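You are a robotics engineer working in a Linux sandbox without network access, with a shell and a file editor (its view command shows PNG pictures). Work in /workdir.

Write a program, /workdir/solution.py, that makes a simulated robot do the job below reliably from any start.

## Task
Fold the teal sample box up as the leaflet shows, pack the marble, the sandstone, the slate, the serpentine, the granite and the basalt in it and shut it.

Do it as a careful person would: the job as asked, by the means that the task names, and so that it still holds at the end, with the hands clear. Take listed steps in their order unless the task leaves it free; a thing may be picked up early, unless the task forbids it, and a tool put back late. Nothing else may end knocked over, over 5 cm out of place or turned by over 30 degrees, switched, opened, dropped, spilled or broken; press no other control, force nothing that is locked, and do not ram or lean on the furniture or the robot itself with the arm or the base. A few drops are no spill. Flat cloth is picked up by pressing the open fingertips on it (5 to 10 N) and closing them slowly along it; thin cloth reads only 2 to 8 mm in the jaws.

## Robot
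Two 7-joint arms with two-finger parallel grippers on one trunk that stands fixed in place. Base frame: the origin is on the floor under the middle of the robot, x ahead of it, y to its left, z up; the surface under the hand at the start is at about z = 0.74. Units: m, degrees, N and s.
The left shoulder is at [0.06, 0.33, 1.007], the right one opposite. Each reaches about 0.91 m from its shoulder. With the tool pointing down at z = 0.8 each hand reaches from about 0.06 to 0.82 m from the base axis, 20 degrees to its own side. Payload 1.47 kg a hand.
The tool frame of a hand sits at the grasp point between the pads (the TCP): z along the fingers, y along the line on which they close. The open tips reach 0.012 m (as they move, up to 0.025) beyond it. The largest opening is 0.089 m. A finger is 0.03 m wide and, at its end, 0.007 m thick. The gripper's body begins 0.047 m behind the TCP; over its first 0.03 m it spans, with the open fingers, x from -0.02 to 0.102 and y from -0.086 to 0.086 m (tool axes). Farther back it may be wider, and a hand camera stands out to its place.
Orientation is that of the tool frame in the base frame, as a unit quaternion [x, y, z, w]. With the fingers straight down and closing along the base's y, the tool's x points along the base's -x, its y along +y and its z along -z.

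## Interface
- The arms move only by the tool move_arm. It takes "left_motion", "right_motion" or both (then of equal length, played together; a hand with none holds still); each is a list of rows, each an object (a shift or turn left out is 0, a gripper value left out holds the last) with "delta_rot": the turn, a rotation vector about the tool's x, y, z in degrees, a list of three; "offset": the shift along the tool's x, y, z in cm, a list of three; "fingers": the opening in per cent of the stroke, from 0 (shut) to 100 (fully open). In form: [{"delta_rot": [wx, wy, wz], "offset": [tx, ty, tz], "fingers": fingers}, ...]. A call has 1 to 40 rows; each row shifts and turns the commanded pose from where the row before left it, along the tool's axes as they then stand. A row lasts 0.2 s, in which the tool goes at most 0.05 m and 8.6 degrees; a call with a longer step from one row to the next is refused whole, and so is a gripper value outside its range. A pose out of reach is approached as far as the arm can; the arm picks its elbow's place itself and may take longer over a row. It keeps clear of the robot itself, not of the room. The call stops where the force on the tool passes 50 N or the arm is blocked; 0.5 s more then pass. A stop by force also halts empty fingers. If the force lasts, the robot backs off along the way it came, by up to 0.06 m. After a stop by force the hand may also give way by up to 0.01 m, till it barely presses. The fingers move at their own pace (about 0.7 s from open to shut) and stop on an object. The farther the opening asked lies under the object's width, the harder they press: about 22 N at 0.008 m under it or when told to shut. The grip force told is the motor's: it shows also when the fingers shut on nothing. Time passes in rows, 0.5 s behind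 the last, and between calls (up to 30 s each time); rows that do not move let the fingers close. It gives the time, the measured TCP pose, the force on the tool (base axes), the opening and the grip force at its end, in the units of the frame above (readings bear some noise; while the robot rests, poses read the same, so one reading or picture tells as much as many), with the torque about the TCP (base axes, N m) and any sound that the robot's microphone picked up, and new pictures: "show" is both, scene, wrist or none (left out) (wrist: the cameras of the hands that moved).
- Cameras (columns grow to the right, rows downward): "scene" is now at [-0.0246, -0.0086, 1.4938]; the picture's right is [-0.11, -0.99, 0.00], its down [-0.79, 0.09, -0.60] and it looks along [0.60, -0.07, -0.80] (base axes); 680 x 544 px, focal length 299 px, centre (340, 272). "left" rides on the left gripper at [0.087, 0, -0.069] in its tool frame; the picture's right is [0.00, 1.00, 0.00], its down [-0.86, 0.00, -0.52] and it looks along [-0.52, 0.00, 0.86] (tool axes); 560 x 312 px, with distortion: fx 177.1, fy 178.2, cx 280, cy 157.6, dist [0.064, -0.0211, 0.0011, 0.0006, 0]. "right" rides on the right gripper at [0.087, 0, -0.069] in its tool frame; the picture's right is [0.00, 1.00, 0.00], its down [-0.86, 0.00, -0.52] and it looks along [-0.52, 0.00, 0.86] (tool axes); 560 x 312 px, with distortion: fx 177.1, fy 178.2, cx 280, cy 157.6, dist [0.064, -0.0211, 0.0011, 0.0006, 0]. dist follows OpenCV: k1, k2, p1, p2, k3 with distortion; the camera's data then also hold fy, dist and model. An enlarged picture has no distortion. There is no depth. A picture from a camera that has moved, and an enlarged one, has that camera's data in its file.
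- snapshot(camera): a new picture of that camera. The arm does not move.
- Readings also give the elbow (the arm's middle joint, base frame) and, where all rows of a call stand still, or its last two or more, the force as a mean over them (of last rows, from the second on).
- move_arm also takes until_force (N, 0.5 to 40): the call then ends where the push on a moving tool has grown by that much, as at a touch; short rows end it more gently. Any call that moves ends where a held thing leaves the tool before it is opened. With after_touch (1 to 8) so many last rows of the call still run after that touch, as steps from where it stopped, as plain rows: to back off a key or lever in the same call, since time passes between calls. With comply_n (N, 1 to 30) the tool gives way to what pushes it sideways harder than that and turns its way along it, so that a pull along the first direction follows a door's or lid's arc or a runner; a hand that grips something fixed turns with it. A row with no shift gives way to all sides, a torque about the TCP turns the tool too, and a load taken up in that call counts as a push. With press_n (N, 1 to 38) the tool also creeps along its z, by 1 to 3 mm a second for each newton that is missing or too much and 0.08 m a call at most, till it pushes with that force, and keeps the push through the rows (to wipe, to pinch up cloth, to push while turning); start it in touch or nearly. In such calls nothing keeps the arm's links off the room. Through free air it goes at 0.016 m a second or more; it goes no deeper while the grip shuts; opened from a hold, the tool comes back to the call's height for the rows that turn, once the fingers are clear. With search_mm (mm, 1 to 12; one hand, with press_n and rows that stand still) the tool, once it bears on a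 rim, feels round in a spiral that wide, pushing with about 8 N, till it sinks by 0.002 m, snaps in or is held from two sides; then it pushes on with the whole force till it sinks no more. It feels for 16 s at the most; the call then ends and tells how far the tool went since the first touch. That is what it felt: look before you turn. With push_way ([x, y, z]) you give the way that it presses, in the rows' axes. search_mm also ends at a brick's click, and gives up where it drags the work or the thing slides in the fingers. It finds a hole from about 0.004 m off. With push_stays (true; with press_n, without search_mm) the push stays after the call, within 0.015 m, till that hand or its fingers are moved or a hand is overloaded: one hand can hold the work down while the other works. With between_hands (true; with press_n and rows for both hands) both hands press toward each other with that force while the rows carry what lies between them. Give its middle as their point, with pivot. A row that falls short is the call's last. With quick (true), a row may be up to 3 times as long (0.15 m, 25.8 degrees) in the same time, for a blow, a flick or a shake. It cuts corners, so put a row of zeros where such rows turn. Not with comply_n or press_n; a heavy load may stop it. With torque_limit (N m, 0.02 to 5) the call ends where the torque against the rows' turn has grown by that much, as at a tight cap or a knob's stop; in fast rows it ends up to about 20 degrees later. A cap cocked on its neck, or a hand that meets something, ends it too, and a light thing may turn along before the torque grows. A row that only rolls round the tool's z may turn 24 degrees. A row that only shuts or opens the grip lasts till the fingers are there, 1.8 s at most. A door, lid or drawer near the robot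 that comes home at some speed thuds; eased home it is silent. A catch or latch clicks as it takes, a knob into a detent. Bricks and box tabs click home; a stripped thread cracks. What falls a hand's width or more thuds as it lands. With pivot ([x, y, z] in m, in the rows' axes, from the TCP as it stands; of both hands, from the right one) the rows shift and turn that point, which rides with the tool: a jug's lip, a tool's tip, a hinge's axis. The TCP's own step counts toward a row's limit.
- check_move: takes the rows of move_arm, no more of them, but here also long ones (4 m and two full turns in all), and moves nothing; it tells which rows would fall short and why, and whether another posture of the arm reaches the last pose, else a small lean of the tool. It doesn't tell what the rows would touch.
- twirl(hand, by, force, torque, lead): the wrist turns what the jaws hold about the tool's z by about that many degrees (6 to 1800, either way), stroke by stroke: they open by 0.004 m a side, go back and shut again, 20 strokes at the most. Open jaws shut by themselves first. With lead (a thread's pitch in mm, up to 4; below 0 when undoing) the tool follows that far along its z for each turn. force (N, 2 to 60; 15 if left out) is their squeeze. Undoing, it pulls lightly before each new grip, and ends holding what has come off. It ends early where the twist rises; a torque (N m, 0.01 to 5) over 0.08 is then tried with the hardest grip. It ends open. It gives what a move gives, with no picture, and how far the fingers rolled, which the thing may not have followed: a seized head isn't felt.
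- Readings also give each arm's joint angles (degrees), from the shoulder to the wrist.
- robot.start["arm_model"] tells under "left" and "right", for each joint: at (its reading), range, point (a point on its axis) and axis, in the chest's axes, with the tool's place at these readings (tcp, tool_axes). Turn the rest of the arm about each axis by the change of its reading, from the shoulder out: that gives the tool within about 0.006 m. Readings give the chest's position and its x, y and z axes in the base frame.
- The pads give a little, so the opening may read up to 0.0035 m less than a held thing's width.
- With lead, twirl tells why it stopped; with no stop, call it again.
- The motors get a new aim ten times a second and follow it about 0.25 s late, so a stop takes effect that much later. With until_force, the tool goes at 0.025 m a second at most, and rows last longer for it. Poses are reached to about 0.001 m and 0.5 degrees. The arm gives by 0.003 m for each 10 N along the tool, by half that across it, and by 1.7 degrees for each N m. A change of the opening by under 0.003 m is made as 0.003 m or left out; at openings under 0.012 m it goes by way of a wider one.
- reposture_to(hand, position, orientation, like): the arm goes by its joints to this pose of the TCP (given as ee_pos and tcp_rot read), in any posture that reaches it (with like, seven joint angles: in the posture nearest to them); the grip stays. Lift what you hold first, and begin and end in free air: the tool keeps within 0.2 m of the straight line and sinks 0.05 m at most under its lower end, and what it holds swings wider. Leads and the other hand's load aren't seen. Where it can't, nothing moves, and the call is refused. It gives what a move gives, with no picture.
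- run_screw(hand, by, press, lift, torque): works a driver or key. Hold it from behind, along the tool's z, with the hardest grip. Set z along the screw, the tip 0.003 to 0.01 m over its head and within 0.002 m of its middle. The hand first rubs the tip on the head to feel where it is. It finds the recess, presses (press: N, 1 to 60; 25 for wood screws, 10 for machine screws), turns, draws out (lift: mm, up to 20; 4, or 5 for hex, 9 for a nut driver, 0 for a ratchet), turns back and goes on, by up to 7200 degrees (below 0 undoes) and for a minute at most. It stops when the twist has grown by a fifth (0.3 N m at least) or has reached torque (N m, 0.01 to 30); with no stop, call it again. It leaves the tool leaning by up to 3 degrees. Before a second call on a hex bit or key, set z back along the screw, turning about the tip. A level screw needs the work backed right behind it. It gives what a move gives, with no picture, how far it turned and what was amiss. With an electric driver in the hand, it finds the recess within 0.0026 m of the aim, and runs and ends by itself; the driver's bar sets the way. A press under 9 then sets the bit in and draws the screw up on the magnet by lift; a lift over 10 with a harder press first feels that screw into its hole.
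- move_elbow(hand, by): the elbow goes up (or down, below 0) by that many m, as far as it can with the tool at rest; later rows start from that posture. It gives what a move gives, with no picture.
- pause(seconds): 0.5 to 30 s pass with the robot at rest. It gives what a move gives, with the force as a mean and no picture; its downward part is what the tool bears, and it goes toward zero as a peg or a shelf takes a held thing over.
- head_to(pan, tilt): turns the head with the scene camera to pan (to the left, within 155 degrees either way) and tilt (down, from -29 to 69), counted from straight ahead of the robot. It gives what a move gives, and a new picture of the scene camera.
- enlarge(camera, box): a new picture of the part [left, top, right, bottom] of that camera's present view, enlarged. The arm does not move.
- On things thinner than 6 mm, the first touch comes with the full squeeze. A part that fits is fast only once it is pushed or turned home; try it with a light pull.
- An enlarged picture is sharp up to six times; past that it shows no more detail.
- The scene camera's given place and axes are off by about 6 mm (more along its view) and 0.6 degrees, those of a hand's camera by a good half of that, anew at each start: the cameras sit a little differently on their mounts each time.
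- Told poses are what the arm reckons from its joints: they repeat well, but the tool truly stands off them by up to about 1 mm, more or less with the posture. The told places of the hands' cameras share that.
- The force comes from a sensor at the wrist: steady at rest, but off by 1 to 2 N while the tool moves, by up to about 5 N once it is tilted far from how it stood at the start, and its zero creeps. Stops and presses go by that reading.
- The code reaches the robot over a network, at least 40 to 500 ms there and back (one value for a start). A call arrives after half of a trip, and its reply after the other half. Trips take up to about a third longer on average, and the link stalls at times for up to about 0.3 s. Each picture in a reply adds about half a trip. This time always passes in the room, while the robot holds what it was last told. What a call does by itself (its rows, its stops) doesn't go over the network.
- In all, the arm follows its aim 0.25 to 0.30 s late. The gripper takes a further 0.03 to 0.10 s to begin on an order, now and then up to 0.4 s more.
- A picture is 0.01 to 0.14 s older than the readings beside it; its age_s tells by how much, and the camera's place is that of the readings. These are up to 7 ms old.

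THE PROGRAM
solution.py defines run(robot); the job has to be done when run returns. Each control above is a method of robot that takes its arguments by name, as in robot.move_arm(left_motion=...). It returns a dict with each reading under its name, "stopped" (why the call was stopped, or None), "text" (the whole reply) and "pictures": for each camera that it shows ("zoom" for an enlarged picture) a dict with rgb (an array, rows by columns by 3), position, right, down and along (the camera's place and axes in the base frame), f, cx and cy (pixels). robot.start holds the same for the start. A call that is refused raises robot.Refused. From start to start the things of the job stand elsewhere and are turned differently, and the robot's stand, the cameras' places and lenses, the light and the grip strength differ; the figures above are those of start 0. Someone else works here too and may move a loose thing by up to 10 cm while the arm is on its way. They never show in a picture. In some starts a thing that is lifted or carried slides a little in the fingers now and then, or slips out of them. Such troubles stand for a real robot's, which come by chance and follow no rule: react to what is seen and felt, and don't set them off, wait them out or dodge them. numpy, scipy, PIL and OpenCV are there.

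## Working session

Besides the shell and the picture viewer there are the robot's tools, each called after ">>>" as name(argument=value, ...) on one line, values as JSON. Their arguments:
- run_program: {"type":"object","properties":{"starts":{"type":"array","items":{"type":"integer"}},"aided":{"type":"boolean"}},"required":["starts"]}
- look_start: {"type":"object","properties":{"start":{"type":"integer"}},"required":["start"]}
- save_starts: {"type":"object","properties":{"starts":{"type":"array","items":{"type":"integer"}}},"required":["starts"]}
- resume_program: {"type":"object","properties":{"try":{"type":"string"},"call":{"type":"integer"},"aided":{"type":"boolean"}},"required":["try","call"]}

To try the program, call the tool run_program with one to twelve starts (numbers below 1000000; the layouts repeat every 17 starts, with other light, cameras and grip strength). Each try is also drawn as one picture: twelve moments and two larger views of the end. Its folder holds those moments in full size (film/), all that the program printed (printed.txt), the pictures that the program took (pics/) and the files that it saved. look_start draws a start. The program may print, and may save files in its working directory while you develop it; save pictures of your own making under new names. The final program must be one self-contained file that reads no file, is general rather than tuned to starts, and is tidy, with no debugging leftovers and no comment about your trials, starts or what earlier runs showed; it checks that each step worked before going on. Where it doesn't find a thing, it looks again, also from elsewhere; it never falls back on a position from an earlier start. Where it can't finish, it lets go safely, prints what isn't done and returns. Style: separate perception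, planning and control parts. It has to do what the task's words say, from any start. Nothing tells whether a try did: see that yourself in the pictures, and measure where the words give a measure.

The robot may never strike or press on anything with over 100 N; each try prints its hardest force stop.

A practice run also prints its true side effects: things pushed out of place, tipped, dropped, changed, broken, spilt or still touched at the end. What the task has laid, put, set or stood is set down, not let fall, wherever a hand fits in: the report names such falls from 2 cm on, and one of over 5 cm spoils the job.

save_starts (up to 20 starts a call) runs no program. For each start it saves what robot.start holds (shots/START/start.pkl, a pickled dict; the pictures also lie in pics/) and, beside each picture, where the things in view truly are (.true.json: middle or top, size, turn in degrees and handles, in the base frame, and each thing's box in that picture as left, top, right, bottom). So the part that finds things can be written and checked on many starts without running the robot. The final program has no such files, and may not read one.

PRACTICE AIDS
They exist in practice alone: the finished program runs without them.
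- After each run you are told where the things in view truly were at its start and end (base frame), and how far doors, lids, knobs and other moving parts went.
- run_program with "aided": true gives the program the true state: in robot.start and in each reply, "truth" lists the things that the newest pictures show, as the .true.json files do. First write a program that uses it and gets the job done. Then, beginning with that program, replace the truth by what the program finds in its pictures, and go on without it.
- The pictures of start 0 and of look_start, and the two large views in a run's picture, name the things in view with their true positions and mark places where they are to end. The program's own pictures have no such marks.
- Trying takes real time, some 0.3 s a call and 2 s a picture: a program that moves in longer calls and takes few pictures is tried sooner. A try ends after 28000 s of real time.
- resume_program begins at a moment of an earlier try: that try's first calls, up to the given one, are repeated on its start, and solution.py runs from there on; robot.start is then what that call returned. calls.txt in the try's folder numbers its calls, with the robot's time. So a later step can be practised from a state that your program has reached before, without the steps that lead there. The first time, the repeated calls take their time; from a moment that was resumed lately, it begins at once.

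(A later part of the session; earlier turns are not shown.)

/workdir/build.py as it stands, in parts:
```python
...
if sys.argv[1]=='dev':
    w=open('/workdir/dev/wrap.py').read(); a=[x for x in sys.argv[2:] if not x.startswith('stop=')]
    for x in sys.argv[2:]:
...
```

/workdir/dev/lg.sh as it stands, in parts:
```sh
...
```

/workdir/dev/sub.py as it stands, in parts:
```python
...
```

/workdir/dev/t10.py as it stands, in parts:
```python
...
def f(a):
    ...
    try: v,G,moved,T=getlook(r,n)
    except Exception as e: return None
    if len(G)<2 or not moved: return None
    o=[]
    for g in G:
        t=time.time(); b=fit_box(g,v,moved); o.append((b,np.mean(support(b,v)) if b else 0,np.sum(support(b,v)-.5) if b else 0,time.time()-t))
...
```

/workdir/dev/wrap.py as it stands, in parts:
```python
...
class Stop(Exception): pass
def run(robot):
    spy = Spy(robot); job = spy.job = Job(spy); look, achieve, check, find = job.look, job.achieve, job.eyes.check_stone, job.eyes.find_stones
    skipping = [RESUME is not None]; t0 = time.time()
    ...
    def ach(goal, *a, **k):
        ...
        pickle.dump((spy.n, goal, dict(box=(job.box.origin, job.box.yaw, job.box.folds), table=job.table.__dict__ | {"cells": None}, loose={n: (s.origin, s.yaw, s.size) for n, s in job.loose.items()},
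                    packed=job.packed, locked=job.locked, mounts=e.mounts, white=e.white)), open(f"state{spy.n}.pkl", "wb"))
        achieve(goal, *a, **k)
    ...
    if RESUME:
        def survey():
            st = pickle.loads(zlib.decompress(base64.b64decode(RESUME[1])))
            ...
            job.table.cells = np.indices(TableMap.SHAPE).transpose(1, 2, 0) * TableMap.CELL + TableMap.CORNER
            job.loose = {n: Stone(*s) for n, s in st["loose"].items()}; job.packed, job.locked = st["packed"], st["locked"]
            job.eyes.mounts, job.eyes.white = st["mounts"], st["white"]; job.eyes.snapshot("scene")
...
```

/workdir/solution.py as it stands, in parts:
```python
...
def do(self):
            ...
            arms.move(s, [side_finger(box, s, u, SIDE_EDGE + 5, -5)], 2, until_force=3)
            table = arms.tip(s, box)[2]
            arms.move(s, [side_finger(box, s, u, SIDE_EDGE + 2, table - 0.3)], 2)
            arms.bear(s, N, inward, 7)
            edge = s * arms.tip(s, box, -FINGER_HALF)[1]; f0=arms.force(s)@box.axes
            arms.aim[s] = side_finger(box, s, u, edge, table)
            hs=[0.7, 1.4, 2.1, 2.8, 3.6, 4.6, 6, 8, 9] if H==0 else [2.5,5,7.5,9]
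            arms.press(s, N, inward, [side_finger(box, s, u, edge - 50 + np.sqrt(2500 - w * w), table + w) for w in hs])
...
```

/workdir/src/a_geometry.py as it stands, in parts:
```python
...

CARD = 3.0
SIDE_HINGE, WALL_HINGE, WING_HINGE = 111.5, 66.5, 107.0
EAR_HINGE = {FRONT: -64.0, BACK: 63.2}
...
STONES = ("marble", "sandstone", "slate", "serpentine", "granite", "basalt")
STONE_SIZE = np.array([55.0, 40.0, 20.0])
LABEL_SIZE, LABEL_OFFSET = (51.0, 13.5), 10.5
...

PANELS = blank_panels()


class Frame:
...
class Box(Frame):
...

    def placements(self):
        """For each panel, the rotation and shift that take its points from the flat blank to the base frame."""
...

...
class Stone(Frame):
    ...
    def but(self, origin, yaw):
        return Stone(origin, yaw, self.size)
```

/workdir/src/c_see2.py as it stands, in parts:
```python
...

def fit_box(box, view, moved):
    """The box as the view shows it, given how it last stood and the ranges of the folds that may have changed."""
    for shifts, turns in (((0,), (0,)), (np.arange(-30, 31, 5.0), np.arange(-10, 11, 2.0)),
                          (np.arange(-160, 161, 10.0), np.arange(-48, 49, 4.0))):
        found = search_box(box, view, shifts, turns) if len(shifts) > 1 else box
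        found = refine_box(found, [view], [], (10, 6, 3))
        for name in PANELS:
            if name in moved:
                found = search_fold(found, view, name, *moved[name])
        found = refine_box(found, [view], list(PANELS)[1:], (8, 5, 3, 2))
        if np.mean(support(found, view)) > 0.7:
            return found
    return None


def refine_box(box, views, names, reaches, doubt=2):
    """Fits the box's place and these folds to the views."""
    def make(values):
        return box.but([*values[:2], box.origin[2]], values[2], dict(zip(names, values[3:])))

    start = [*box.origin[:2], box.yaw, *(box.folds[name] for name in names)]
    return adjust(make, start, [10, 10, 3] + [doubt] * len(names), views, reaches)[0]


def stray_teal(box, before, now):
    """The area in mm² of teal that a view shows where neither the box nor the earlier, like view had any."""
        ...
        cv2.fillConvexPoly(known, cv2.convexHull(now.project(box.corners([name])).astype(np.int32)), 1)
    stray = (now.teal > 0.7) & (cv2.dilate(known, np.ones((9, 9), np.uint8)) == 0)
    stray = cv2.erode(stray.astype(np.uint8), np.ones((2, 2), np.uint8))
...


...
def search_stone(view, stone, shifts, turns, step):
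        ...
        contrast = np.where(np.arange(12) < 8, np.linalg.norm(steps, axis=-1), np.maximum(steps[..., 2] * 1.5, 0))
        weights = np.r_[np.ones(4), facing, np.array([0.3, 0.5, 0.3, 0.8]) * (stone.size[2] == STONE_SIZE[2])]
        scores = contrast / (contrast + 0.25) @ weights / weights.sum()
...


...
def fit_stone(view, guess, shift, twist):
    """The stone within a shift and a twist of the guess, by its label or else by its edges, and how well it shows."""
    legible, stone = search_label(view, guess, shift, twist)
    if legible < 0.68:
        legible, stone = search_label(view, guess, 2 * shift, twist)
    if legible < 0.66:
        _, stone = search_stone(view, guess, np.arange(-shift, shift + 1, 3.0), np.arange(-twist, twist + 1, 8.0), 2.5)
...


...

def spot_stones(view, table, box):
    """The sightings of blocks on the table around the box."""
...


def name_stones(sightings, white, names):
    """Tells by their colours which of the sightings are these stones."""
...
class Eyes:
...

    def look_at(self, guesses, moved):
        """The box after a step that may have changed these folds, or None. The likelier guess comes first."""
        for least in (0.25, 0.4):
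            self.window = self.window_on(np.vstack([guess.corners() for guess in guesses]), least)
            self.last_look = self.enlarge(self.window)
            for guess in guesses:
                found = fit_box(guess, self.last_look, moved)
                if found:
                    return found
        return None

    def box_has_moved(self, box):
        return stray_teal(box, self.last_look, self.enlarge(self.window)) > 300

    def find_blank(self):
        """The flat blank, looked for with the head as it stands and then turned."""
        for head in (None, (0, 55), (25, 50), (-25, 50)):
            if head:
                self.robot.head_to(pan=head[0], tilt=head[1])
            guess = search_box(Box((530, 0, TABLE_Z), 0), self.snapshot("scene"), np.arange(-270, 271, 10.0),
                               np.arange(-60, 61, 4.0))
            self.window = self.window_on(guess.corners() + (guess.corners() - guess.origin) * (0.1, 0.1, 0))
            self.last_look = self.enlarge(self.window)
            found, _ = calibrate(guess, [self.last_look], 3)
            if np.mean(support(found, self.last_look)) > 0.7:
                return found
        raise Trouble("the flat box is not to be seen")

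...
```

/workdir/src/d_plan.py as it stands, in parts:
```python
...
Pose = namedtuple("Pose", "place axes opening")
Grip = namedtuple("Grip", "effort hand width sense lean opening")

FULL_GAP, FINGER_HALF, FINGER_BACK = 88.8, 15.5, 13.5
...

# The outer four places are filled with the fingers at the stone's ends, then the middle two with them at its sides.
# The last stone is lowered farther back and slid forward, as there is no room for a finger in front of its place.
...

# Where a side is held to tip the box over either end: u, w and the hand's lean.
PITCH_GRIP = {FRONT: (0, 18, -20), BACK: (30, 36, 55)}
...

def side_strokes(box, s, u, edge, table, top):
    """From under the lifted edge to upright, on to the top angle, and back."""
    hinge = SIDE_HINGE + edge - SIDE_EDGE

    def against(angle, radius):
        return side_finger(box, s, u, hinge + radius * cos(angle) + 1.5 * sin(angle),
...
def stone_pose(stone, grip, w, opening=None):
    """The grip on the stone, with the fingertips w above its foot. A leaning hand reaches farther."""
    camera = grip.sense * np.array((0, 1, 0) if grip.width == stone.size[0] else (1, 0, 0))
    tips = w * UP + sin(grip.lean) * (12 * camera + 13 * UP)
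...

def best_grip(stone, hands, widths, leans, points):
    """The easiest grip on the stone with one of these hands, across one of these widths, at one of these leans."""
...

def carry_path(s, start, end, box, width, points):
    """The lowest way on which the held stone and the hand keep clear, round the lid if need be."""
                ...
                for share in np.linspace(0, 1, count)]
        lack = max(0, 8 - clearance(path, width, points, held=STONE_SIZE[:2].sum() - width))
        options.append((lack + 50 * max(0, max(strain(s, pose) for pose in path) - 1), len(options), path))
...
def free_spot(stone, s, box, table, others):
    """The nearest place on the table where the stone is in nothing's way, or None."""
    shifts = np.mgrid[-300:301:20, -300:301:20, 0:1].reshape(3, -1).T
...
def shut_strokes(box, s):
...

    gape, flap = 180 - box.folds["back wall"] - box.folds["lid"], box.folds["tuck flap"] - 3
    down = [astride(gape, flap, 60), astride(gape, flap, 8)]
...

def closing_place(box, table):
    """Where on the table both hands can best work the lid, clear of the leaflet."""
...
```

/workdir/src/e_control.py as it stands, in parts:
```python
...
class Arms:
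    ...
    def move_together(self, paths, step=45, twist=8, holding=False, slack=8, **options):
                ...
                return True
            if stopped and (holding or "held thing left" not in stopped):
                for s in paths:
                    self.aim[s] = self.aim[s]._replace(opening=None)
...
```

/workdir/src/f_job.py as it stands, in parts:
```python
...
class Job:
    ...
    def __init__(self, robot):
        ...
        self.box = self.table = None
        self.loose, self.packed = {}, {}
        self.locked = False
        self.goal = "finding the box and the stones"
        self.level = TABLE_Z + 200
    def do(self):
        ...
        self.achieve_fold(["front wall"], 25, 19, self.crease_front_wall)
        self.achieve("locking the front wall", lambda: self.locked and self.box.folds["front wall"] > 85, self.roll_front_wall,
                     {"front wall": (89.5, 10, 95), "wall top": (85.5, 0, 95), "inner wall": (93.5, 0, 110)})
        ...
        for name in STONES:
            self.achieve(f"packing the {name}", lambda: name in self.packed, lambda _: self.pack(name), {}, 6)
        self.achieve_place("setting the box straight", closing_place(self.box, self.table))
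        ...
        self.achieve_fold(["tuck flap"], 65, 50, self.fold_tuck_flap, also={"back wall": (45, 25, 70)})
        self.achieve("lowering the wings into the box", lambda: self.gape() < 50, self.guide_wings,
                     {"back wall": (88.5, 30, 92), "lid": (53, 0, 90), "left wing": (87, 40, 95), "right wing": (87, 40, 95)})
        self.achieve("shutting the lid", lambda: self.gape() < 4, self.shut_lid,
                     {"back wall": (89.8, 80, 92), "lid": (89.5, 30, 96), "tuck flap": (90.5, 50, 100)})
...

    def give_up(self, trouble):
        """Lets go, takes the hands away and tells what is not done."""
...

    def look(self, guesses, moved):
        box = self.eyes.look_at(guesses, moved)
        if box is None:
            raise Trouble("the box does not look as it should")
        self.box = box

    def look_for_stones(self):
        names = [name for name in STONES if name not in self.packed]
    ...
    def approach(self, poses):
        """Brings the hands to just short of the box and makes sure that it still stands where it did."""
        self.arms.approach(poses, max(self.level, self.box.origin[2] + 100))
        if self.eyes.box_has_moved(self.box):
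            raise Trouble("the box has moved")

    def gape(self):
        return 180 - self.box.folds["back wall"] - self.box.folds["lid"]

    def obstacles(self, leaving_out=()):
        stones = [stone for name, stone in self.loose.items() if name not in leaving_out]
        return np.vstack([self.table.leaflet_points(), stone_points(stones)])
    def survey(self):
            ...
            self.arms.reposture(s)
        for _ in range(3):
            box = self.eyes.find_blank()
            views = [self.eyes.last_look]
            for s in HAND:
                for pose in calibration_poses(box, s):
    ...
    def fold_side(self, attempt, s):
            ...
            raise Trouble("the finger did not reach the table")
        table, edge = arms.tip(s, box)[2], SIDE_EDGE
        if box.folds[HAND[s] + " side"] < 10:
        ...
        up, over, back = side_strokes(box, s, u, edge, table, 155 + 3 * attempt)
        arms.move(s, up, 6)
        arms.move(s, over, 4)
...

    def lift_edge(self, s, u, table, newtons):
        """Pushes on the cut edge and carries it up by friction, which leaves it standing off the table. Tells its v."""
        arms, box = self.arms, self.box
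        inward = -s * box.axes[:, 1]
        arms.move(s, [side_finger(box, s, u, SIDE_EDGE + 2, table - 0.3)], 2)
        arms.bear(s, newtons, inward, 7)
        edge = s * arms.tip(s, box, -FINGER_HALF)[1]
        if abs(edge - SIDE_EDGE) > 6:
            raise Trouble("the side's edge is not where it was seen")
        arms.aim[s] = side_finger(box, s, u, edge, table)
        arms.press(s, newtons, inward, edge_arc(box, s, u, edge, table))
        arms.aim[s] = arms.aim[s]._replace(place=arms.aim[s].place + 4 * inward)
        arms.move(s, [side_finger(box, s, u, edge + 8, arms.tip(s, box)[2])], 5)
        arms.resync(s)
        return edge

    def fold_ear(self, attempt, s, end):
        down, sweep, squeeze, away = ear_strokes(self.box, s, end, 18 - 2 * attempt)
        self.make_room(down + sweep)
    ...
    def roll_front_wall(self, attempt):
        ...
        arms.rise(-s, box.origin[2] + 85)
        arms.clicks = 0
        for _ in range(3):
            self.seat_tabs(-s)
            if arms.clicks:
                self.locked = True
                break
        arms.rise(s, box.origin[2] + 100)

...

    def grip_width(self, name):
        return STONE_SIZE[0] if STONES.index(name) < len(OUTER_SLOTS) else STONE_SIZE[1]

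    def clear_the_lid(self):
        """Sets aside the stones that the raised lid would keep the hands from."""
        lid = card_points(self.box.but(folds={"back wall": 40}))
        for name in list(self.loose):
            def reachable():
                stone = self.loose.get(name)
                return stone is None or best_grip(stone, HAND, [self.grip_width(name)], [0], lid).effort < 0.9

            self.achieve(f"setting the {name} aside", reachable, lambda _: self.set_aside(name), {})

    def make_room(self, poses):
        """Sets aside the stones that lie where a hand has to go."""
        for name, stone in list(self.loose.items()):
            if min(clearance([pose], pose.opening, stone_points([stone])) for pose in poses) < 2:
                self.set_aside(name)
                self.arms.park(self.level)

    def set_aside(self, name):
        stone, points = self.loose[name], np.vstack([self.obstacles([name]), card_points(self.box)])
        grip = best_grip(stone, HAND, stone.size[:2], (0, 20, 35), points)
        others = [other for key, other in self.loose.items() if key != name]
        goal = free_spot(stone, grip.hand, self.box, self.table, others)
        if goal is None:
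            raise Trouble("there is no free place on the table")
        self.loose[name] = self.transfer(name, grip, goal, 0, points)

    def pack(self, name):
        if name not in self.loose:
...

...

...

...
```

```bash
cd /workdir && cp -r src src_058 && cat > /tmp/e.py <<'E'
exec(open('/workdir/dev/sub.py').read())
# ---------------- perception
cut(C,"def fit_box(","def refine_box(",'''def fit_box(box, view, moved):
    """The box as the view shows it, given how it last stood and the ranges of the folds that may have changed."""
    fits = []
    for shift, twist, step in ((0, 0, 1), (30, 10, 5), (160, 48, 10)):
        found = search_box(box, view, np.arange(-shift, shift + 1, step), np.arange(-twist, twist + 1, 0.4 * step))
        found = refine_box(found, [view], [], (10, 6, 3))
        for name in PANELS:
            if name in moved:
                found = search_fold(found, view, name, *moved[name])
        fits.append(refine_box(found, [view], list(PANELS)[1:], (8, 5, 3, 2)))
        if np.mean(support(fits[-1], view)) > 0.7:
            break
    return max(fits, key=lambda fit: evidence(fit, view))


def evidence(box, view):
    """By how many points of its outline the view speaks more for the box than against it."""
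    return np.sum(support(box, view) - 0.5)


''')
sub(C,"np.arange(-twist, twist + 1, 0.4 * step))","np.arange(-twist, twist + 0.1, 0.4 * step))")
cut(C,"    def look_at(","    def box_has_moved(",'''    def look_at(self, guesses, moved):
        """The box after a step that may have changed these folds. The likelier guess comes first."""
        for least in (0.25, 0.4, 0.6):
            if least > 0.5:
                self.face(guesses[0].origin)
            self.window = self.window_on(np.vstack([guess.corners() for guess in guesses]), least)
            view = self.last_look = self.enlarge(self.window)
            fits = [fit_box(guess, view, moved) for guess in guesses]
            found = fits[np.argmax([evidence(fit, view) - 5 * rank for rank, fit in enumerate(fits)])]
            if np.mean(support(found, view)) > 0.55:
                return found
        raise Trouble("the box does not look as it should")

    def look_at_lid(self, s, box):
        """The box with its lid as a hand's camera sees it from the side, where a gap shows best."""
        view = self.snapshot(HAND[s])
        box = search_fold(box, view, "lid", 30, 96)
        box = search_fold(box, view, "tuck flap", 30, 100)
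        return refine_box(box, [view], ["lid"], (4, 3, 2), 6)

    def face(self, place):
        x, y, z = place - self.scene.place
        self.robot.head_to(pan=float(np.degrees(np.arctan2(y, x))),
                           tilt=float(min(68, np.degrees(np.arctan2(-z, np.hypot(x, y))))))
        self.snapshot("scene")

''')
cut(C,"def spot_stones(","def name_stones(",'''def busy_places(view, table, hidden):
    """The places on the table where the view, outside its hidden pixels, has most edges; the busiest first."""
    top = table.at_height(table.height + STONE_SIZE[2])
    pixels = view.project(top)
    grey = np.log(view.rgb[..., 1] + 25)
    busy = np.hypot(cv2.Sobel(grey, -1, 1, 0), cv2.Sobel(grey, -1, 0, 1))
    busy = np.clip(busy - 0.3, 0, 1) * (hidden == 0)
    busy = sample(cv2.GaussianBlur(busy, (0, 0), 2), pixels) * (table.room > 0) * view.shows(pixels)
    busy = cv2.GaussianBlur(busy, (0, 0), 11 / table.CELL)
    peaks = (busy == cv2.dilate(busy, table.disc(28))) & (busy > 0.04) & view.shows(pixels, 25) & (table.room > 10)
    return (top[peaks] - STONE_SIZE[2] * UP)[np.argsort(-busy[peaks])]


def spot_stones(view, table, box):
    """The sightings of blocks on the table around the box."""
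    places = busy_places(view, table, cv2.dilate(silhouette(box, view), np.ones((11, 11), np.uint8)))
    fits = [fit_stone(view, Stone(place, 0), 20, 180) for place in places[:9]]
    return [Sighting(stone, score, *stone_colours(view, stone)) for stone, score in fits if score > 0.45]


def spot_stray(view, table, box, around, known):
    """A block near a place, on the table or in the box, lying flat or on its side, that is none of the known ones."""
    def unknown(place):
        return all(np.linalg.norm(place - stone.origin) > 18 for stone in known)

    places = busy_places(view, table, cv2.dilate((view.teal > 0.5).astype(np.uint8), np.ones((5, 5), np.uint8)))
    fits = []
    for place in [place for place in places if np.linalg.norm((place - around)[:2]) < 150][:9]:
        inside = np.all(np.abs(box.local(place)[:2]) < (WALL_HINGE, SIDE_HINGE))
        for level, size in itertools.product((CARD, CARD + STONE_SIZE[2]) if inside else (0,), (STONE_SIZE, ON_SIDE)):
            top = view.on_level(view.project(place + STONE_SIZE[2] * UP)[None], place[2] + level + size[2])[0]
            fits.append(fit_stone(view, Stone(top - size[2] * UP, 0, size), 20, 180))
    stone, score = max((fit for fit in fits if unknown(fit[0].origin)), key=lambda fit: fit[1], default=(None, 0))
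    return stone if score > 0.55 else None


''')
cut(C,"def stray_teal(","    stray = (now.teal",'''def silhouette(box, view):
    """The mask of the view's pixels that the box covers."""
    mask = np.zeros(view.teal.shape, np.uint8)
    for name in PANELS:
        cv2.fillConvexPoly(mask, cv2.convexHull(view.project(box.corners([name])).astype(np.int32)), 1)
    return mask


def stray_teal(box, before, now):
    """The area in mm² of teal that a view shows where neither the box nor the earlier, like view had any."""
    known = silhouette(box, now) | (before.teal > 0.3)
''')
sub(C,'''    legible, stone = search_label(view, guess, shift, twist)
    if legible < 0.68:
        legible, stone = search_label(view, guess, 2 * shift, twist)
''','''    legible, stone = 0, guess
    for reach in (shift, 2 * shift):
        if legible < 0.68 and guess.lies_flat():
            legible, stone = search_label(view, guess, reach, twist)
''')
sub(C,"(stone.size[2] == STONE_SIZE[2])]","stone.lies_flat()]")
sub(A,"STONE_SIZE = np.array([55.0, 40.0, 20.0])","STONE_SIZE, ON_SIDE = np.array([55.0, 40.0, 20.0]), np.array([55.0, 20.0, 40.0])")
sub(A,'''        return Stone(origin, yaw, self.size)
''','''        return Stone(origin, yaw, self.size)

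    def lies_flat(self):
        return self.size[2] == STONE_SIZE[2]

    def seen_from(self, frame):
        return self.but(frame.local(self.origin), self.yaw - frame.yaw)

    def put_in(self, frame):
        return self.but(frame.point(*self.origin), self.yaw + frame.yaw)
''')
# ---------------- planning
cut(D,"# The outer four places","# Where a side",'''# The outer four slots are filled with the fingers at the stone's ends, then the middle two with them at its sides.
# The last stone is lowered farther back and slid forward, as there is no room for a finger in front of its slot.
SLOT_GROUPS = ([Slot((u, v, CARD), 90, ENDS, 0) for u in (26, -23) for v in (61, -61)],
               [Slot((-19, 0, CARD), 90, SIDES, 0)], [Slot((29, 0, CARD), 90, SIDES, 9)])

# The room in the box that the tuck flap and the wings leave free: its lowest and its highest u, v and w.
ROOM = np.array([(-50, -101, 0), (59, 101, 48)])

''')
sub(D,'''Grip = namedtuple("Grip", "effort hand width sense lean opening")
''','''Grip = namedtuple("Grip", "effort hand across sense lean width opening")
Slot = namedtuple("Slot", "origin yaw across slide")

ENDS, SIDES = 0, 1''')
sub(D,"ENDS, SIDES = 0, 1\nFULL","ENDS, SIDES = 0, 1\nFULL")
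sub(D,"if grip.width == stone.size[0] else","if grip.across == ENDS else")
cut(D,"def best_grip(","def carry_path(",'''def best_grip(stone, hands, ways, leans, points):
    """The easiest grip on the stone with one of these hands, across one of these ways, at one of these leans."""
    def rated(grip):
        poses = [stone_pose(stone, grip, w) for w in (6, 30, 60, 170)]
        effort = awkwardness(grip.hand, poses, grip.opening, points, 4)
        return grip._replace(effort=effort + (grip.width + 16 - grip.opening) / 40 + grip.lean / 100)

    return min(rated(Grip(0, s, across, sense, lean, stone.size[across], stone.size[across] + spare))
               for s, across, sense, lean, spare in itertools.product(hands, ways, (1, -1), leans, (16, 9)))


def fits_in(stone):
    """Whether a stone, given in the box frame, is inside the box and out of the lid's way."""
    points = stone_points([stone])
    return bool(np.all((points > ROOM[0]) & (points < ROOM[1])))


def free_slots(size, packed):
    """The next slots with room for a stone and the fingers; failing the usual ones, those on top of packed stones."""
    def free(slot):
        stone = Stone(np.add(slot.origin, (slot.slide, 0, 0)), slot.yaw, size)
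        pose = stone_pose(stone, Grip(0, LEFT, slot.across, 1, 0, size[slot.across], 0), 6)
        room = clearance([pose], size[slot.across], stone_points(packed), size[1 - slot.across])
        return room > 0.5 and fits_in(stone.but(slot.origin, slot.yaw))

    tops = [Slot(stone.origin + (stone.size[2] + 1) * UP, stone.yaw, ENDS, 0) for stone in packed]
    for group in (*SLOT_GROUPS, tops):
        if any(map(free, group)):
            return list(filter(free, group))
    raise Trouble("there is no room left in the box")


def plan_packing(stone, box, slots, points):
    """The easiest grip and slot for the stone, with how it is to lie there; None if all are too hard."""
    options = []
    for s, slot, half_turn in itertools.product(HAND, slots, (0, 180)):
        grip = best_grip(stone, [s], [slot.across], [0], points)
        goal = stone.but(slot.origin, slot.yaw + half_turn).put_in(box)
        effort = max(grip.effort, strain(s, stone_pose(goal, grip, 6)))
        crossings = int(s * slot.origin[1] < 0) + int(s * box.local(stone.origin)[1] < 0)
        if effort < 0.95:
            options.append((effort + 0.3 * crossings - slot.origin[0] / 1000, len(options), (grip, goal, slot.slide)))
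    return min(options)[2] if options else None


def peering_pose(place, points):
    """The hand and the pose that most easily have the camera look down on a place; None if it is out of reach."""
    options = []
    for s, height, camera in itertools.product(HAND, (110, 170), np.array([(1, 0, 0), (0, 1, 0), (0, -1, 0)])):
        pose = Pose(place + height * UP - 35 * camera, tool_axes(-UP, camera), FULL_GAP)
        effort = awkwardness(s, [pose, raised(pose, 50)], FULL_GAP, points)
        if effort < 1:
            options.append((effort + height / 200, len(options), (s, pose)))
    return min(options)[2] if options else None


''')
sub(D,"def carry_path(s, start, end, box, width, points):","def carry_path(s, start, end, box, width, length, points):")
sub(D,"held=STONE_SIZE[:2].sum() - width)","length)")
cut(D,"    gape, flap = 180 - box","def closing_place(",'''    gape, flap = box.gape(), box.folds["tuck flap"] - 3
    press = [pressing(*state) for state in ((14, 48, 14), (12, 58, 8), (8, 62, 4), (3, 62, 0), (-0.7, 62, 0))]
    if gape < 19 and flap > 80:
        return [raised(press[-1], 90), raised(press[-1], 8 + 2 * gape)], press[-1:]
    fold = [astride(gape + (26 - gape) * share ** 2, flap + (110 - flap) * share) for share in np.linspace(0.1, 1, 7)]
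    fold += [astride(angle, 110) for angle in (23, 20, 17, 15)]
    return [astride(gape, flap, 60), astride(gape, flap, 8)], fold + press


def lid_view_pose(box, s):
    return tip_pose(box, (0, s * 150, 110), outward(s, 35), FULL_GAP)


''')
sub(A,'''    def placements(self):''','''    def gape(self):
        """The angle by which the lid stands open."""
        return 180 - self.folds["back wall"] - self.folds["lid"]

    def placements(self):''')
# ---------------- control
sub(E_,'''            if stopped and (holding or "held thing left" not in stopped):
''','''            lost = "held thing left" in stopped
            if lost and holding:
                self.trail = []
            if stopped and (holding or not lost):
''')
# ---------------- job
sub(F,"self.loose, self.packed = {}, {}\n        self.locked = False\n","self.loose, self.packed, self.clues = {}, {}, {}\n")
sub(F,'''lambda: self.locked and self.box.folds["front wall"] > 85, self.roll_front_wall,''','''lambda: self.arms.clicks and self.box.folds["front wall"] > 85, self.roll_front_wall,''')
sub(F,"lambda _: self.pack(name), {}, 6)","lambda _: self.pack(name), {}, 8)")
sub(F,"lambda: self.gape() < 50","lambda: self.box.gape() < 50")
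cut(F,'''        self.achieve("shutting the lid"''',"    def give_up(",'''        self.achieve("shutting the lid", self.lid_is_shut, self.shut_lid,
                     {"back wall": (89.8, 80, 92), "lid": (89.5, 30, 96), "tuck flap": (90.5, 50, 100),
                      "left wing": (88, 40, 95), "right wing": (88, 40, 95)})

''')
cut(F,"    def look(self, guesses","    def look_for_stones(",'''    def look(self, guesses, moved):
        self.box = self.eyes.look_at(guesses, moved)

''')
cut(F,"    def gape(self):","    def survey(",'''    def known_stones(self, leaving_out=None):
        return ([stone for name, stone in self.loose.items() if name != leaving_out]
                + [stone.put_in(self.box) for stone in self.packed.values()])

    def obstacles(self, leaving_out=None):
        return np.vstack([self.table.leaflet_points(), stone_points(self.known_stones(leaving_out))])

''')
cut(F,"        table, edge = arms.tip(s, box)[2]","        arms.move(s, up, 6)",'''        table = arms.tip(s, box)[2]
        for newtons in (14, 17, 17, 17):
            if box.folds[HAND[s] + " side"] > 45 or self.lift_edge(s, u, table, newtons):
                break
        up, over, back = side_strokes(box, s, u, table, 155 + 3 * attempt)
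''')
cut(F,"    def lift_edge(","    def fold_ear(",'''    def lift_edge(self, s, u, table, newtons):
        """Pushes on the cut edge and carries it up by friction. Tells whether the side now stands off the table."""
        arms, box = self.arms, self.box
        inward = -s * box.axes[:, 1]
        arms.move(s, [side_finger(box, s, u, SIDE_EDGE + v, table + w) for v, w in ((5, 4), (2, -0.3))], 3)
        arms.bear(s, newtons, inward, 7)
        edge = s * arms.tip(s, box, -FINGER_HALF)[1]
        raised_before = edge < SIDE_EDGE - 5
        if not raised_before:
            arms.aim[s] = side_finger(box, s, u, edge, table)
            arms.press(s, newtons, inward, edge_arc(box, s, u, edge, table))
        carried = arms.force(s) @ inward < -4
        arms.aim[s] = arms.aim[s]._replace(place=arms.aim[s].place + 4 * inward)
        arms.move(s, [side_finger(box, s, u, SIDE_EDGE + 8, arms.tip(s, box)[2])], 5)
        arms.resync(s)
        return carried

''')
sub(F,"        raised_before = edge < SIDE_EDGE - 5\n        if not raised_before:\n","        if edge > SIDE_EDGE - 5:\n")
sub(D,'''def side_strokes(box, s, u, edge, table, top):
    """From under the lifted edge to upright, on to the top angle, and back."""
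    hinge = SIDE_HINGE + edge - SIDE_EDGE

''','''def side_strokes(box, s, u, table, top):
    """From under the lifted edge to upright, on to the top angle, and back."""
    hinge = SIDE_HINGE

''')
sub(F,'''        arms.clicks = 0
        for _ in range(3):
            self.seat_tabs(-s)
            if arms.clicks:
                self.locked = True
                break
''','''        for _ in range(3):
            if arms.clicks < TABS:
                self.seat_tabs(-s)
''')
sub(A,"CARD = 3.0\n","CARD, TABS = 3.0, 2\n")
cut(F,"    def grip_width(","    def check_grip(",'''    def clear_the_lid(self):
        """Sets aside the stones that the raised lid would keep the hands from."""
        lid = card_points(self.box.but(folds={"back wall": 40}))
        for name, slot in zip(STONES, itertools.chain(*SLOT_GROUPS)):
            def reachable():
                return name not in self.loose or best_grip(self.loose[name], HAND, [slot.across], [0], lid).effort < 0.9

            self.achieve(f"setting the {name} aside", reachable, lambda _: self.set_aside(name), {})

    def make_room(self, poses):
        """Sets aside the stones that lie where a hand has to go."""
        for name, stone in list(self.loose.items()):
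            if min(clearance([pose], pose.opening, stone_points([stone])) for pose in poses) < 2:
                self.set_aside(name)
                self.arms.park(self.level)

    def set_aside(self, name):
        stone, points = self.loose[name], np.vstack([self.obstacles(name), card_points(self.box)])
        grip = best_grip(stone, HAND, (ENDS, SIDES), (0, 20, 35), points)
        self.transfer(name, grip, free_spot(stone, grip.hand, self.box, self.table, self.known_stones(name)), 0, points)

    def pack(self, name):
        if name not in self.loose:
            self.search_for(name)
            return
        stone, points = self.loose[name], np.vstack([self.obstacles(name), card_points(self.box)])
        plan = plan_packing(stone, self.box, free_slots(stone.size, list(self.packed.values())), points)
        if plan:
            self.transfer(name, *plan, points)
        else:
            self.set_aside(name)

    def note(self, name, stone):
        """Keeps in mind where a stone lies: packed in the box, or loose."""
        if self.arms.clicks and fits_in(stone.seen_from(self.box)):
            self.packed[name] = stone.seen_from(self.box)
        else:
            self.loose[name] = stone

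    def search_for(self, name):
        """Looks with the hands' cameras for a stone that the scene camera does not show."""
        points = np.vstack([self.obstacles(), card_points(self.box)])
        around = [self.box.point(u, v, 0) for u, v in ((0, 0), (0, -190), (0, 190), (190, -190), (190, 190), (330, 0))]
        for place in self.clues.get(name, []) + around:
            found = peering_pose(place, points)
            if found:
                s, pose = found
                self.arms.approach({s: pose}, self.level)
                stone = spot_stray(self.eyes.snapshot(HAND[s]), self.table, self.box, place, self.known_stones())
                self.arms.park(self.level)
                if stone:
                    self.note(name, stone)
                    return
        raise Trouble("it is not to be seen")

    def transfer(self, name, grip, goal, slide, points):
        """Picks the stone up, sets it down at the goal, and notes how it lies there."""
        arms, s = self.arms, grip.hand
        stone = self.loose.pop(name)
        try:
            self.pick_up(stone, grip)
            self.set_down(goal, grip, slide, points)
        finally:
            self.clues[name] = [np.array([*place[:2], self.table.height]) for place in (arms.pose(s).place, stone.origin)]
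        placed = self.eyes.check_stone(s, goal) or self.eyes.check_stone(s, half_turned(goal))
        if placed is None:
            raise Trouble("it does not lie where it was put")
        self.note(name, placed)

    def pick_up(self, stone, grip):
        arms, s = self.arms, grip.hand
        arms.approach({s: stone_pose(stone, grip, stone.size[2] + 25)}, self.level)
        stone = self.eyes.check_stone(s, stone)
        if stone is None:
            raise Trouble("it is no longer where it was seen")
        arms.descend({s: [stone_pose(stone, grip, w) for w in (stone.size[2] + 12, 6)]})
        arms.open(s, grip.width - 12)
        self.check_grip(s, grip.width)

    def set_down(self, goal, grip, slide, points):
        """Carries the held stone over the goal, lowers it till it touches, and lets go."""
        arms, s = self.arms, grip.hand

        def over_goal(w, back=0):
            pose = stone_pose(goal, grip, w, grip.width - 12)
            return pose._replace(place=pose.place + back * self.box.axes[:, 0])

        path = carry_path(s, arms.aim[s], over_goal(6, slide), self.box, grip.width, goal.size[1 - grip.across], points)
        arms.move(s, path[:1], 20, holding=True)
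        arms.move(s, path[1:], 35, holding=True)
        self.check_box()
        self.check_grip(s, grip.width)
        if arms.move(s, [over_goal(14, slide)], 5, holding=True, until_force=6):
            if arms.pose(s).place[2] > over_goal(20).place[2]:
                raise Trouble("it came down on something")
        else:
            if slide:
                arms.move(s, [over_goal(9, slide), over_goal(9)], 3, holding=True)
            arms.move(s, [over_goal(2)], 2, holding=True, until_force=4)
        arms.open(s, grip.width + 3.5)
        arms.trail = []
        arms.move(s, [raised(arms.aim[s], 25)], 10)
        arms.move(s, [stone_pose(goal, grip, goal.size[2] + 38)], 20)

''')
sub(F,'''        if abs(self.arms.gap(s) - width) > 5:
''','''        if self.arms.gap(s) < width - 5:
            self.arms.open(s, width + 9)
            self.arms.trail = []
        if abs(self.arms.gap(s) - width) > 5:
''')
sub(F,'''        self.arms.approach(poses, max(self.level, self.box.origin[2] + 100))
        if self.eyes''','''        self.arms.approach(poses, max(self.level, self.box.origin[2] + 100))
        self.check_box()

    def check_box(self):
        if self.eyes''')
sub(D,"    return None\n\n\n# ---- Lid",'    raise Trouble("there is no free place on the table")\n\n\n# ---- Lid')
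sub(D,"is in nothing's way, or None.","is in nothing's way.")
sub(F,"        down, fold, press = shut_strokes","        down, press = shut_strokes")
sub(F,"        arms.move(RIGHT, fold, 4, 4)\n","")
cut(F,"    def check_lid(","def run(",'''    def lid_is_shut(self):
        if self.box.gape() < 50:
            self.arms.approach({RIGHT: lid_view_pose(self.box, RIGHT)}, self.level)
            self.box = self.eyes.look_at_lid(RIGHT, self.box)
            self.arms.park(self.level)
        return self.box.gape() < 4 and all(self.box.folds[HAND[s] + " wing"] > 75 for s in HAND)


''')
sub(F,'''        if self.box.gape() < 50:
            self.arms.approach({RIGHT: lid_view_pose(self.box, RIGHT)}, self.level)
            self.box = self.eyes.look_at_lid(RIGHT, self.box)
            self.arms.park(self.level)
''','''        self.arms.approach({RIGHT: lid_view_pose(self.box, RIGHT)}, self.level)
        self.box = self.eyes.look_at_lid(RIGHT, self.box)
        self.arms.park(self.level)
''')
W='/workdir/dev/wrap.py'
sub(W,"packed=job.packed, locked=job.locked,","packed={n: (s.origin, s.yaw, s.size) for n, s in job.packed.items()}, locked=job.arms.clicks,")
sub(W,'''job.packed, job.locked = st["packed"], st["locked"]''','''job.arms.clicks = 2 * bool(st["locked"])
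            job.packed = {n: Stone(*s) if len(s) == 3 else Stone((*s, 3), 90) for n, s in st["packed"].items()}''')
sub(W,"    job.look, job.achieve,",'''    lid = job.eyes.look_at_lid
    def lid2(s, box):
        pickle.dump((job.eyes.mounts, [(box.origin, box.yaw, box.folds)], {}, spy.truth), open(f"lid{spy.n+1}.pkl", "wb"))
        b = lid(s, box); log(f"[{spy.n}] CHECK lid", *(f"{k}={box.folds[k]:.1f}>{b.folds[k]:.1f}/{spy.truth.get(k, {}).get('now')}" for k in ("back wall", "lid", "tuck flap")), b.origin - box.origin); return b
    job.eyes.look_at_lid = lid2
    job.look, job.achieve,''')
E
python3 /tmp/e.py && grep -n "== shutting\|== lowering\|== packing the marble" runs/058_start2[348]/log.txt && python3 build.py dev 058_start24 420
```

```text
runs/058_start23/log.txt:213:[265] == packing the marble (365s)
runs/058_start23/log.txt:351:[413] == lowering the wings into the box (522s)
runs/058_start23/log.txt:363:[427] == shutting the lid (543s)
runs/058_start24/log.txt:209:[259] == packing the marble (338s)
runs/058_start24/log.txt:346:[406] == lowering the wings into the box (479s)
runs/058_start24/log.txt:358:[420] == shutting the lid (501s)
runs/058_start28/log.txt:181:[229] == packing the marble (348s)
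runs/058_start28/log.txt:319:[377] == lowering the wings into the box (498s)
runs/058_start28/log.txt:331:[391] == shutting the lid (519s)
420 shutting the lid
```

>>> resume_program(try="058_start24", call=420, aided=true)

```text
start 24: the program ran to its end; ended at 936 s after 32 calls; force stops 0; side effects: none; picture: runs/060_start24/film.png
truly, at the start (base frame, m): teal sample box middle [0.479, -0.009, 0.741], turned -67.0 degrees; marble middle [0.395, 0.29, 0.75], turned 121.0 degrees; teal sample box inside top [0.48, -0.008, 0.743], turned -67.0 degrees; sandstone middle [0.756, -0.144, 0.75], turned 30.0 degrees; slate middle [0.439, -0.364, 0.75], turned -16.0 degrees; serpentine middle [0.472, 0.42, 0.75], turned -9.0 degrees; granite middle [0.593, 0.247, 0.75], turned 106.0 degrees; basalt middle [0.572, -0.196, 0.75], turned -111.0 degrees; teal sample box right front ear middle [0.446, -0.171, 0.741], turned to -0.0 degrees (shut 90.0, open 0.0); teal sample box right side middle [0.531, -0.136, 0.741], turned to 0.0 degrees (shut 90.0, open 0.0); teal sample box left lid wing middle [0.598, 0.177, 0.741], turned to 0.0 degrees (shut 90.0, open 0.0); teal sample box left back ear middle [0.511, 0.153, 0.741], turned to 0.0 degrees (shut 90.0, open 0.0); teal sample box right back ear middle [0.616, -0.1, 0.741], turned to 0.0 degrees (shut 90.0, open 0.0); teal sample box front wall middle [0.393, -0.045, 0.741], turned to -0.0 degrees (shut 90.0, open 0.0); teal sample box wall top middle [0.367, -0.056, 0.741], turned to -0.0 degrees (shut 90.0, open 0.0); teal sample box inner wall middle [0.341, -0.067, 0.741], turned to -0.0 degrees (shut 90.0, open 0.0)
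truly, at the end (base frame, m): teal sample box middle [0.475, -0.03, 0.741], turned -90.0 degrees; marble middle [0.501, 0.03, 0.753], turned 90.0 degrees; teal sample box inside top [0.476, -0.03, 0.743], turned -90.0 degrees; sandstone middle [0.499, -0.09, 0.753], turned -90.0 degrees; serpentine middle [0.453, 0.03, 0.753], turned -90.0 degrees; granite middle [0.445, -0.03, 0.753], turned -89.0 degrees; basalt middle [0.504, -0.03, 0.753], turned 90.0 degrees; teal sample box right side middle [0.475, -0.141, 0.767], turned to 89.7 degrees (shut 90.0, open 0.0); teal sample box right lid wing middle [0.478, -0.137, 0.773], turned to 87.9 degrees (shut 90.0, open 0.0); teal sample box right front ear middle [0.411, -0.112, 0.767], turned to 89.6 degrees (shut 90.0, open 0.0)
truly, parts that move: teal sample box right front ear turns from 90 (shut) to 0 (open) degrees: -0 at the start, -27.9 to 161.1 on the way, 89.6 at the end; teal sample box right side turns from 90 (shut) to 0 (open) degrees: 0 at the start, 0 to 146.8 on the way, 89.7 at the end; teal sample box left lid wing turns from 90 (shut) to 0 (open) degrees: 0 at the start, 0 to 107.5 on the way, 88 at the end; teal sample box left back ear turns from 90 (shut) to 0 (open) degrees: 0 at the start, -50.1 to 158.6 on the way, 90.6 at the end; teal sample box right back ear turns from 90 (shut) to 0 (open) degrees: 0 at the start, -27.9 to 162.2 on the way, 91.3 at the end; teal sample box front wall turns from 90 (shut) to 0 (open) degrees: -0 at the start, -0 to 91.1 on the way, 89.4 at the end; teal sample box wall top turns from 90 (shut) to 0 (open) degrees: -0 at the start, -0 to 97.1 on the way, 87.7 at the end; teal sample box inner wall turns from 90 (shut) to 0 (open) degrees: -0 at the start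, -0 to 108.9 on the way, 91.5 at the end
DONE [32] LOOK (475.1,-30.0,739.6,0.3) sup0.80 err[0.1 0. ] 0.3 tilt0 fw=89 wt=84 iw=93 bw=89 lid=91 tf=90 ls=92 lfe=92 lbe=91 lw=85 rs=91 rfe=93/90 rbe=93 rw=88
```

```bash
cd /workdir && dev/lg.sh 060_start24; ls runs/060_start24/pics; cat > /tmp/a.py <<'E'
exec(open('/workdir/dev/L.py').read())
r='060_start24'
P=sorted(glob.glob(f'/workdir/runs/{r}/pics/*_right.png'))[-2:]
L=sorted(glob.glob(f'/workdir/runs/{r}/lid*.pkl'),key=lambda f:int(re.search(r'lid(\d+)',f).group(1)))
ims=[]
for p,l in zip(P,L):
    m,G,_,T=pickle.load(open(l,'rb')); v=loadpic(p,m['right'],'right'); b=Box(*G[0])
    for lid in (40,53,70,80,86,90,95):
        t=b.but(folds={'lid':lid}); t=search_fold(t,v,'lid',30,96); t=refine_box(t,[v],['lid'],(4,3,2),6); print(lid,round(t.folds['lid'],1),round(evidence(t,v)),end=' | ')
    print(); ims.append(draw(t,v,2))
cv2.imwrite('/workdir/v/m.png',np.vstack(ims))
E
python3 /tmp/a.py
```

```text
[4] LOOK (474.9,-30.4,739.6,0.2) sup0.84 err[ 0.9 -0.4] 0.2 fw=89 wt=84 iw=93 bw=91 lid=56 tf=66 ls=91 lfe=92 lbe=91 lw=88 rs=90 rfe=93/90 rbe=93 rw=61/88
[4] == shutting the lid (3s)
[6] CHECK lid back wall=91.1>91.1/None lid=56.4>56.5/57.5 tuck flap=66.1>45.0/66.0 [0.5 0.3 0. ]
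[27] LOOK (474.9,-30.5,739.6,0.2) sup0.81 err[-0.1 -0.5] 0.2 fw=89 wt=84 iw=93 bw=89 lid=90 tf=89 ls=92 lfe=92 lbe=91 lw=85 rs=91 rfe=93/90 rbe=93 rw=88
[29] CHECK lid back wall=89.4>89.4/None lid=89.6>90.9/91.4 tuck flap=89.0>90.0/88.5 [0.2 0.5 0. ]
472_zoom.json
472_zoom.png
473_scene.json
473_scene.png
476_zoom.json
476_zoom.png
478_right.json
478_right.png
483_zoom.json
483_zoom.png
500_zoom.json
500_zoom.png
502_right.json
502_right.png
40 56.5 52 | 53 56.5 52 | 70 56.5 52 | 80 56.5 52 | 86 56.5 52 | 90 56.5 52 | 95 56.5 52 | 
40 90.9 62 | 53 90.9 62 | 70 90.9 62 | 80 90.9 62 | 86 90.9 62 | 90 90.9 62 | 95 90.9 62 | 
```

View /workdir/v/m.png

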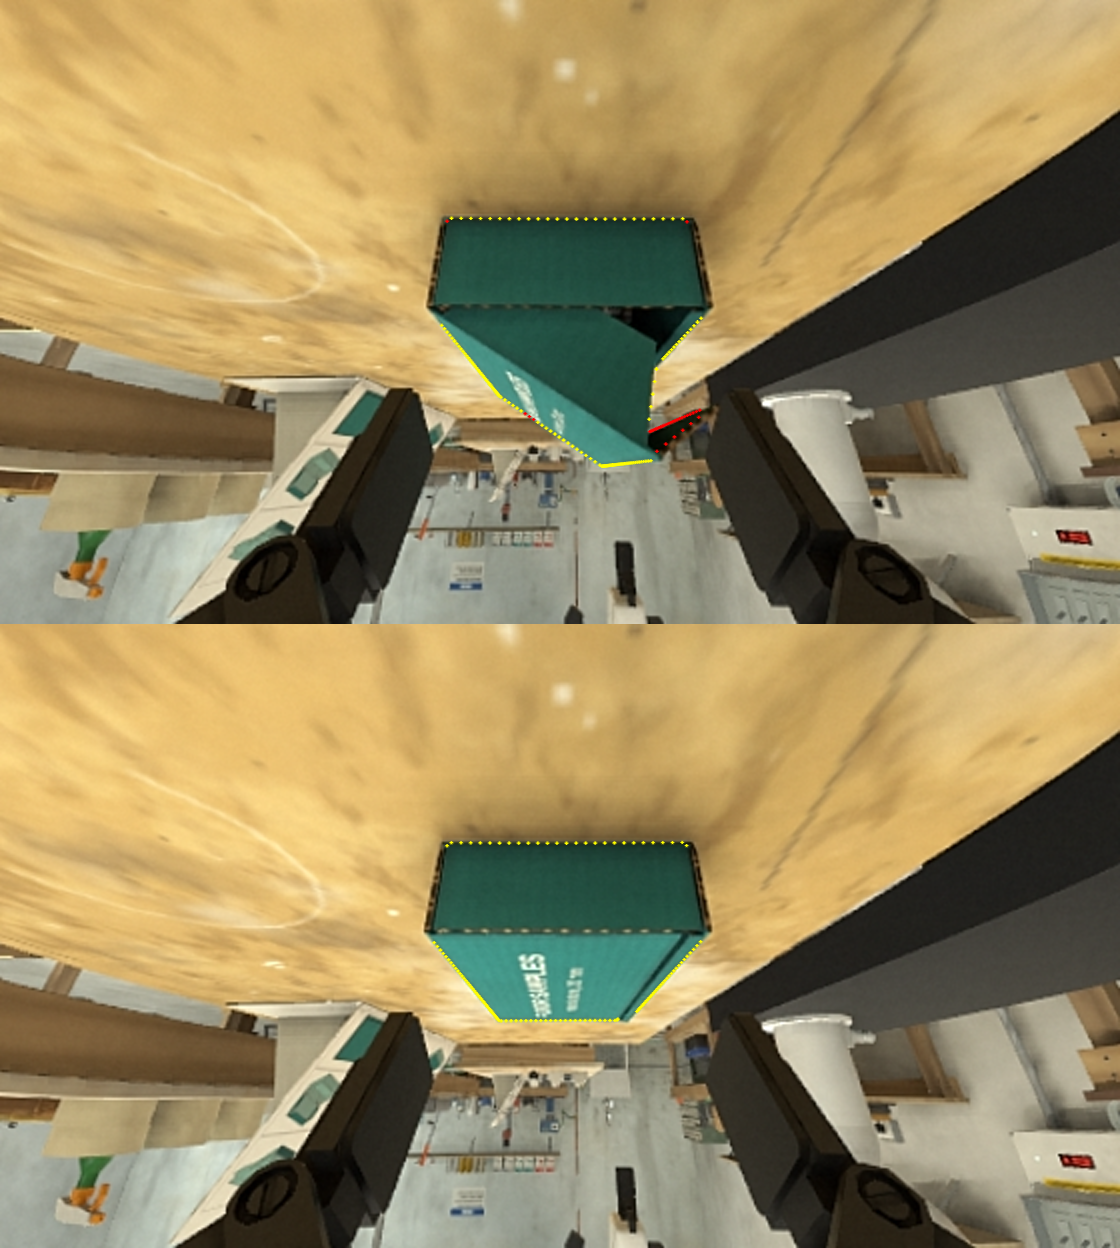

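```bash
cd /workdir && cat > /tmp/e.py <<'E'
exec(open('/workdir/dev/sub.py').read())
cut(C,"    def look_at_lid(","    def face(",'''    def look_at_lid(self, s, box):
        """The box with its lid as a hand's camera sees it from the side, where a gap shows best, and with its flaps."""
        view = self.snapshot(HAND[s])
        box = refine_box(search_fold(box, view, "lid", 30, 96), [view], ["lid"], (4, 3, 2), 6)
        box = box.but(folds=dict.fromkeys(FLAPS, 88))
        for name in FLAPS:
            box = search_fold(box, self.last_look, name, 10, 95)
        return box

''')
sub(A,"PANELS = blank_panels()\n",'PANELS = blank_panels()\nFLAPS = ("tuck flap", "left wing", "right wing")\n')
sub(F,'''all(self.box.folds[HAND[s] + " wing"] > 75 for s in HAND)''','''all(self.box.folds[name] > 70 for name in FLAPS)''')
sub(D,"if gape < 19 and flap > 80:","if gape < 19:")
E
python3 /tmp/e.py; cat > /tmp/a.py <<'E'
exec(open('/workdir/dev/L.py').read())
for d in sorted(glob.glob('/workdir/runs/05[68]*')):
    r=os.path.basename(d); L=open(d+'/log.txt').read()
    m=re.search(r'\[(\d+)\] == shutting',L)
    if not m: continue
    n0=int(m.group(1)); ns=[int(x) for x in re.findall(r'\[(\d+)\] LOOK',L) if int(x)>=n0][:2]; o=r
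    for n,lid in zip(ns,(None,90.5)):
        v,G,moved,T=getlook(r,n)
        if lid: moved=dict(moved,**{'left wing':(40,95),'right wing':(40,95)}); G[0]=G[0].but(folds={'left wing':88,'right wing':88})
        fits=[fit_box(g,v,moved) for g in G]; b=fits[np.argmax([evidence(f,v)-5*k for k,f in enumerate(fits)])]
        o+=f" | sup{np.mean(support(b,v)):.2f} bw{b.folds['back wall']:.0f} lid{b.folds['lid']:.0f}"
        if lid: b=b.but(folds={'lid':lid})
        b=b.but(folds=dict.fromkeys(FLAPS,88))
        for k in FLAPS: b=search_fold(b,v,k,10,95); o+=f" {b.folds[k]:.0f}"
    print(o,flush=True)
E
python3 /tmp/a.py
```

```text
056_start10 | sup0.86 bw92 lid56 88 94 88 | sup0.92 bw90 lid94 88 82 79
056_start11 | sup0.77 bw92 lid62 88 88 91 | sup0.79 bw90 lid96 88 88 88
056_start14 | sup0.84 bw92 lid60 88 88 94 | sup0.90 bw89 lid96 88 88 88
056_start15 | sup0.85 bw89 lid52 88 91 88 | sup0.83 bw90 lid91 88 85 79
056_start16 | sup0.80 bw91 lid55 88 88 67 | sup0.84 bw90 lid96 88 88 82
056_start17 | sup0.90 bw90 lid50 88 88 88 | sup0.80 bw91 lid90 88 79 88
056_start5 | sup0.84 bw91 lid61 88 88 94 | sup0.89 bw89 lid91 88 88 76
056_start9 | sup0.84 bw92 lid61 88 94 94 | sup0.82 bw88 lid96 88 88 79
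058_start19 | sup0.90 bw89 lid51 88 88 88 | sup0.86 bw89 lid84 88 82 76
058_start20 | sup0.75 bw90 lid51 88 94 91 | sup0.78 bw90 lid84 88 82 82
058_start23 | sup0.85 bw92 lid62 88 88 94 | sup0.70 bw88 lid93 88 85 88
058_start24 | sup0.85 bw91 lid56 88 88 88 | sup0.91 bw89 lid96 88 91 88
058_start27 | sup0.90 bw90 lid50 88 88 88 | sup0.93 bw90 lid95 88 85 79
058_start28 | sup0.84 bw90 lid50 91 88 94 | sup0.88 bw89 lid96 88 85 88
058_start29 | sup0.91 bw90 lid51 88 88 88 | sup0.85 bw91 lid89 88 85 88
058_start30 | sup0.89 bw91 lid57 88 88 94 | sup0.78 bw90 lid91 88 85 88
058_start32 | sup0.80 bw92 lid62 88 88 94 | sup0.89 bw90 lid95 88 82 79
```

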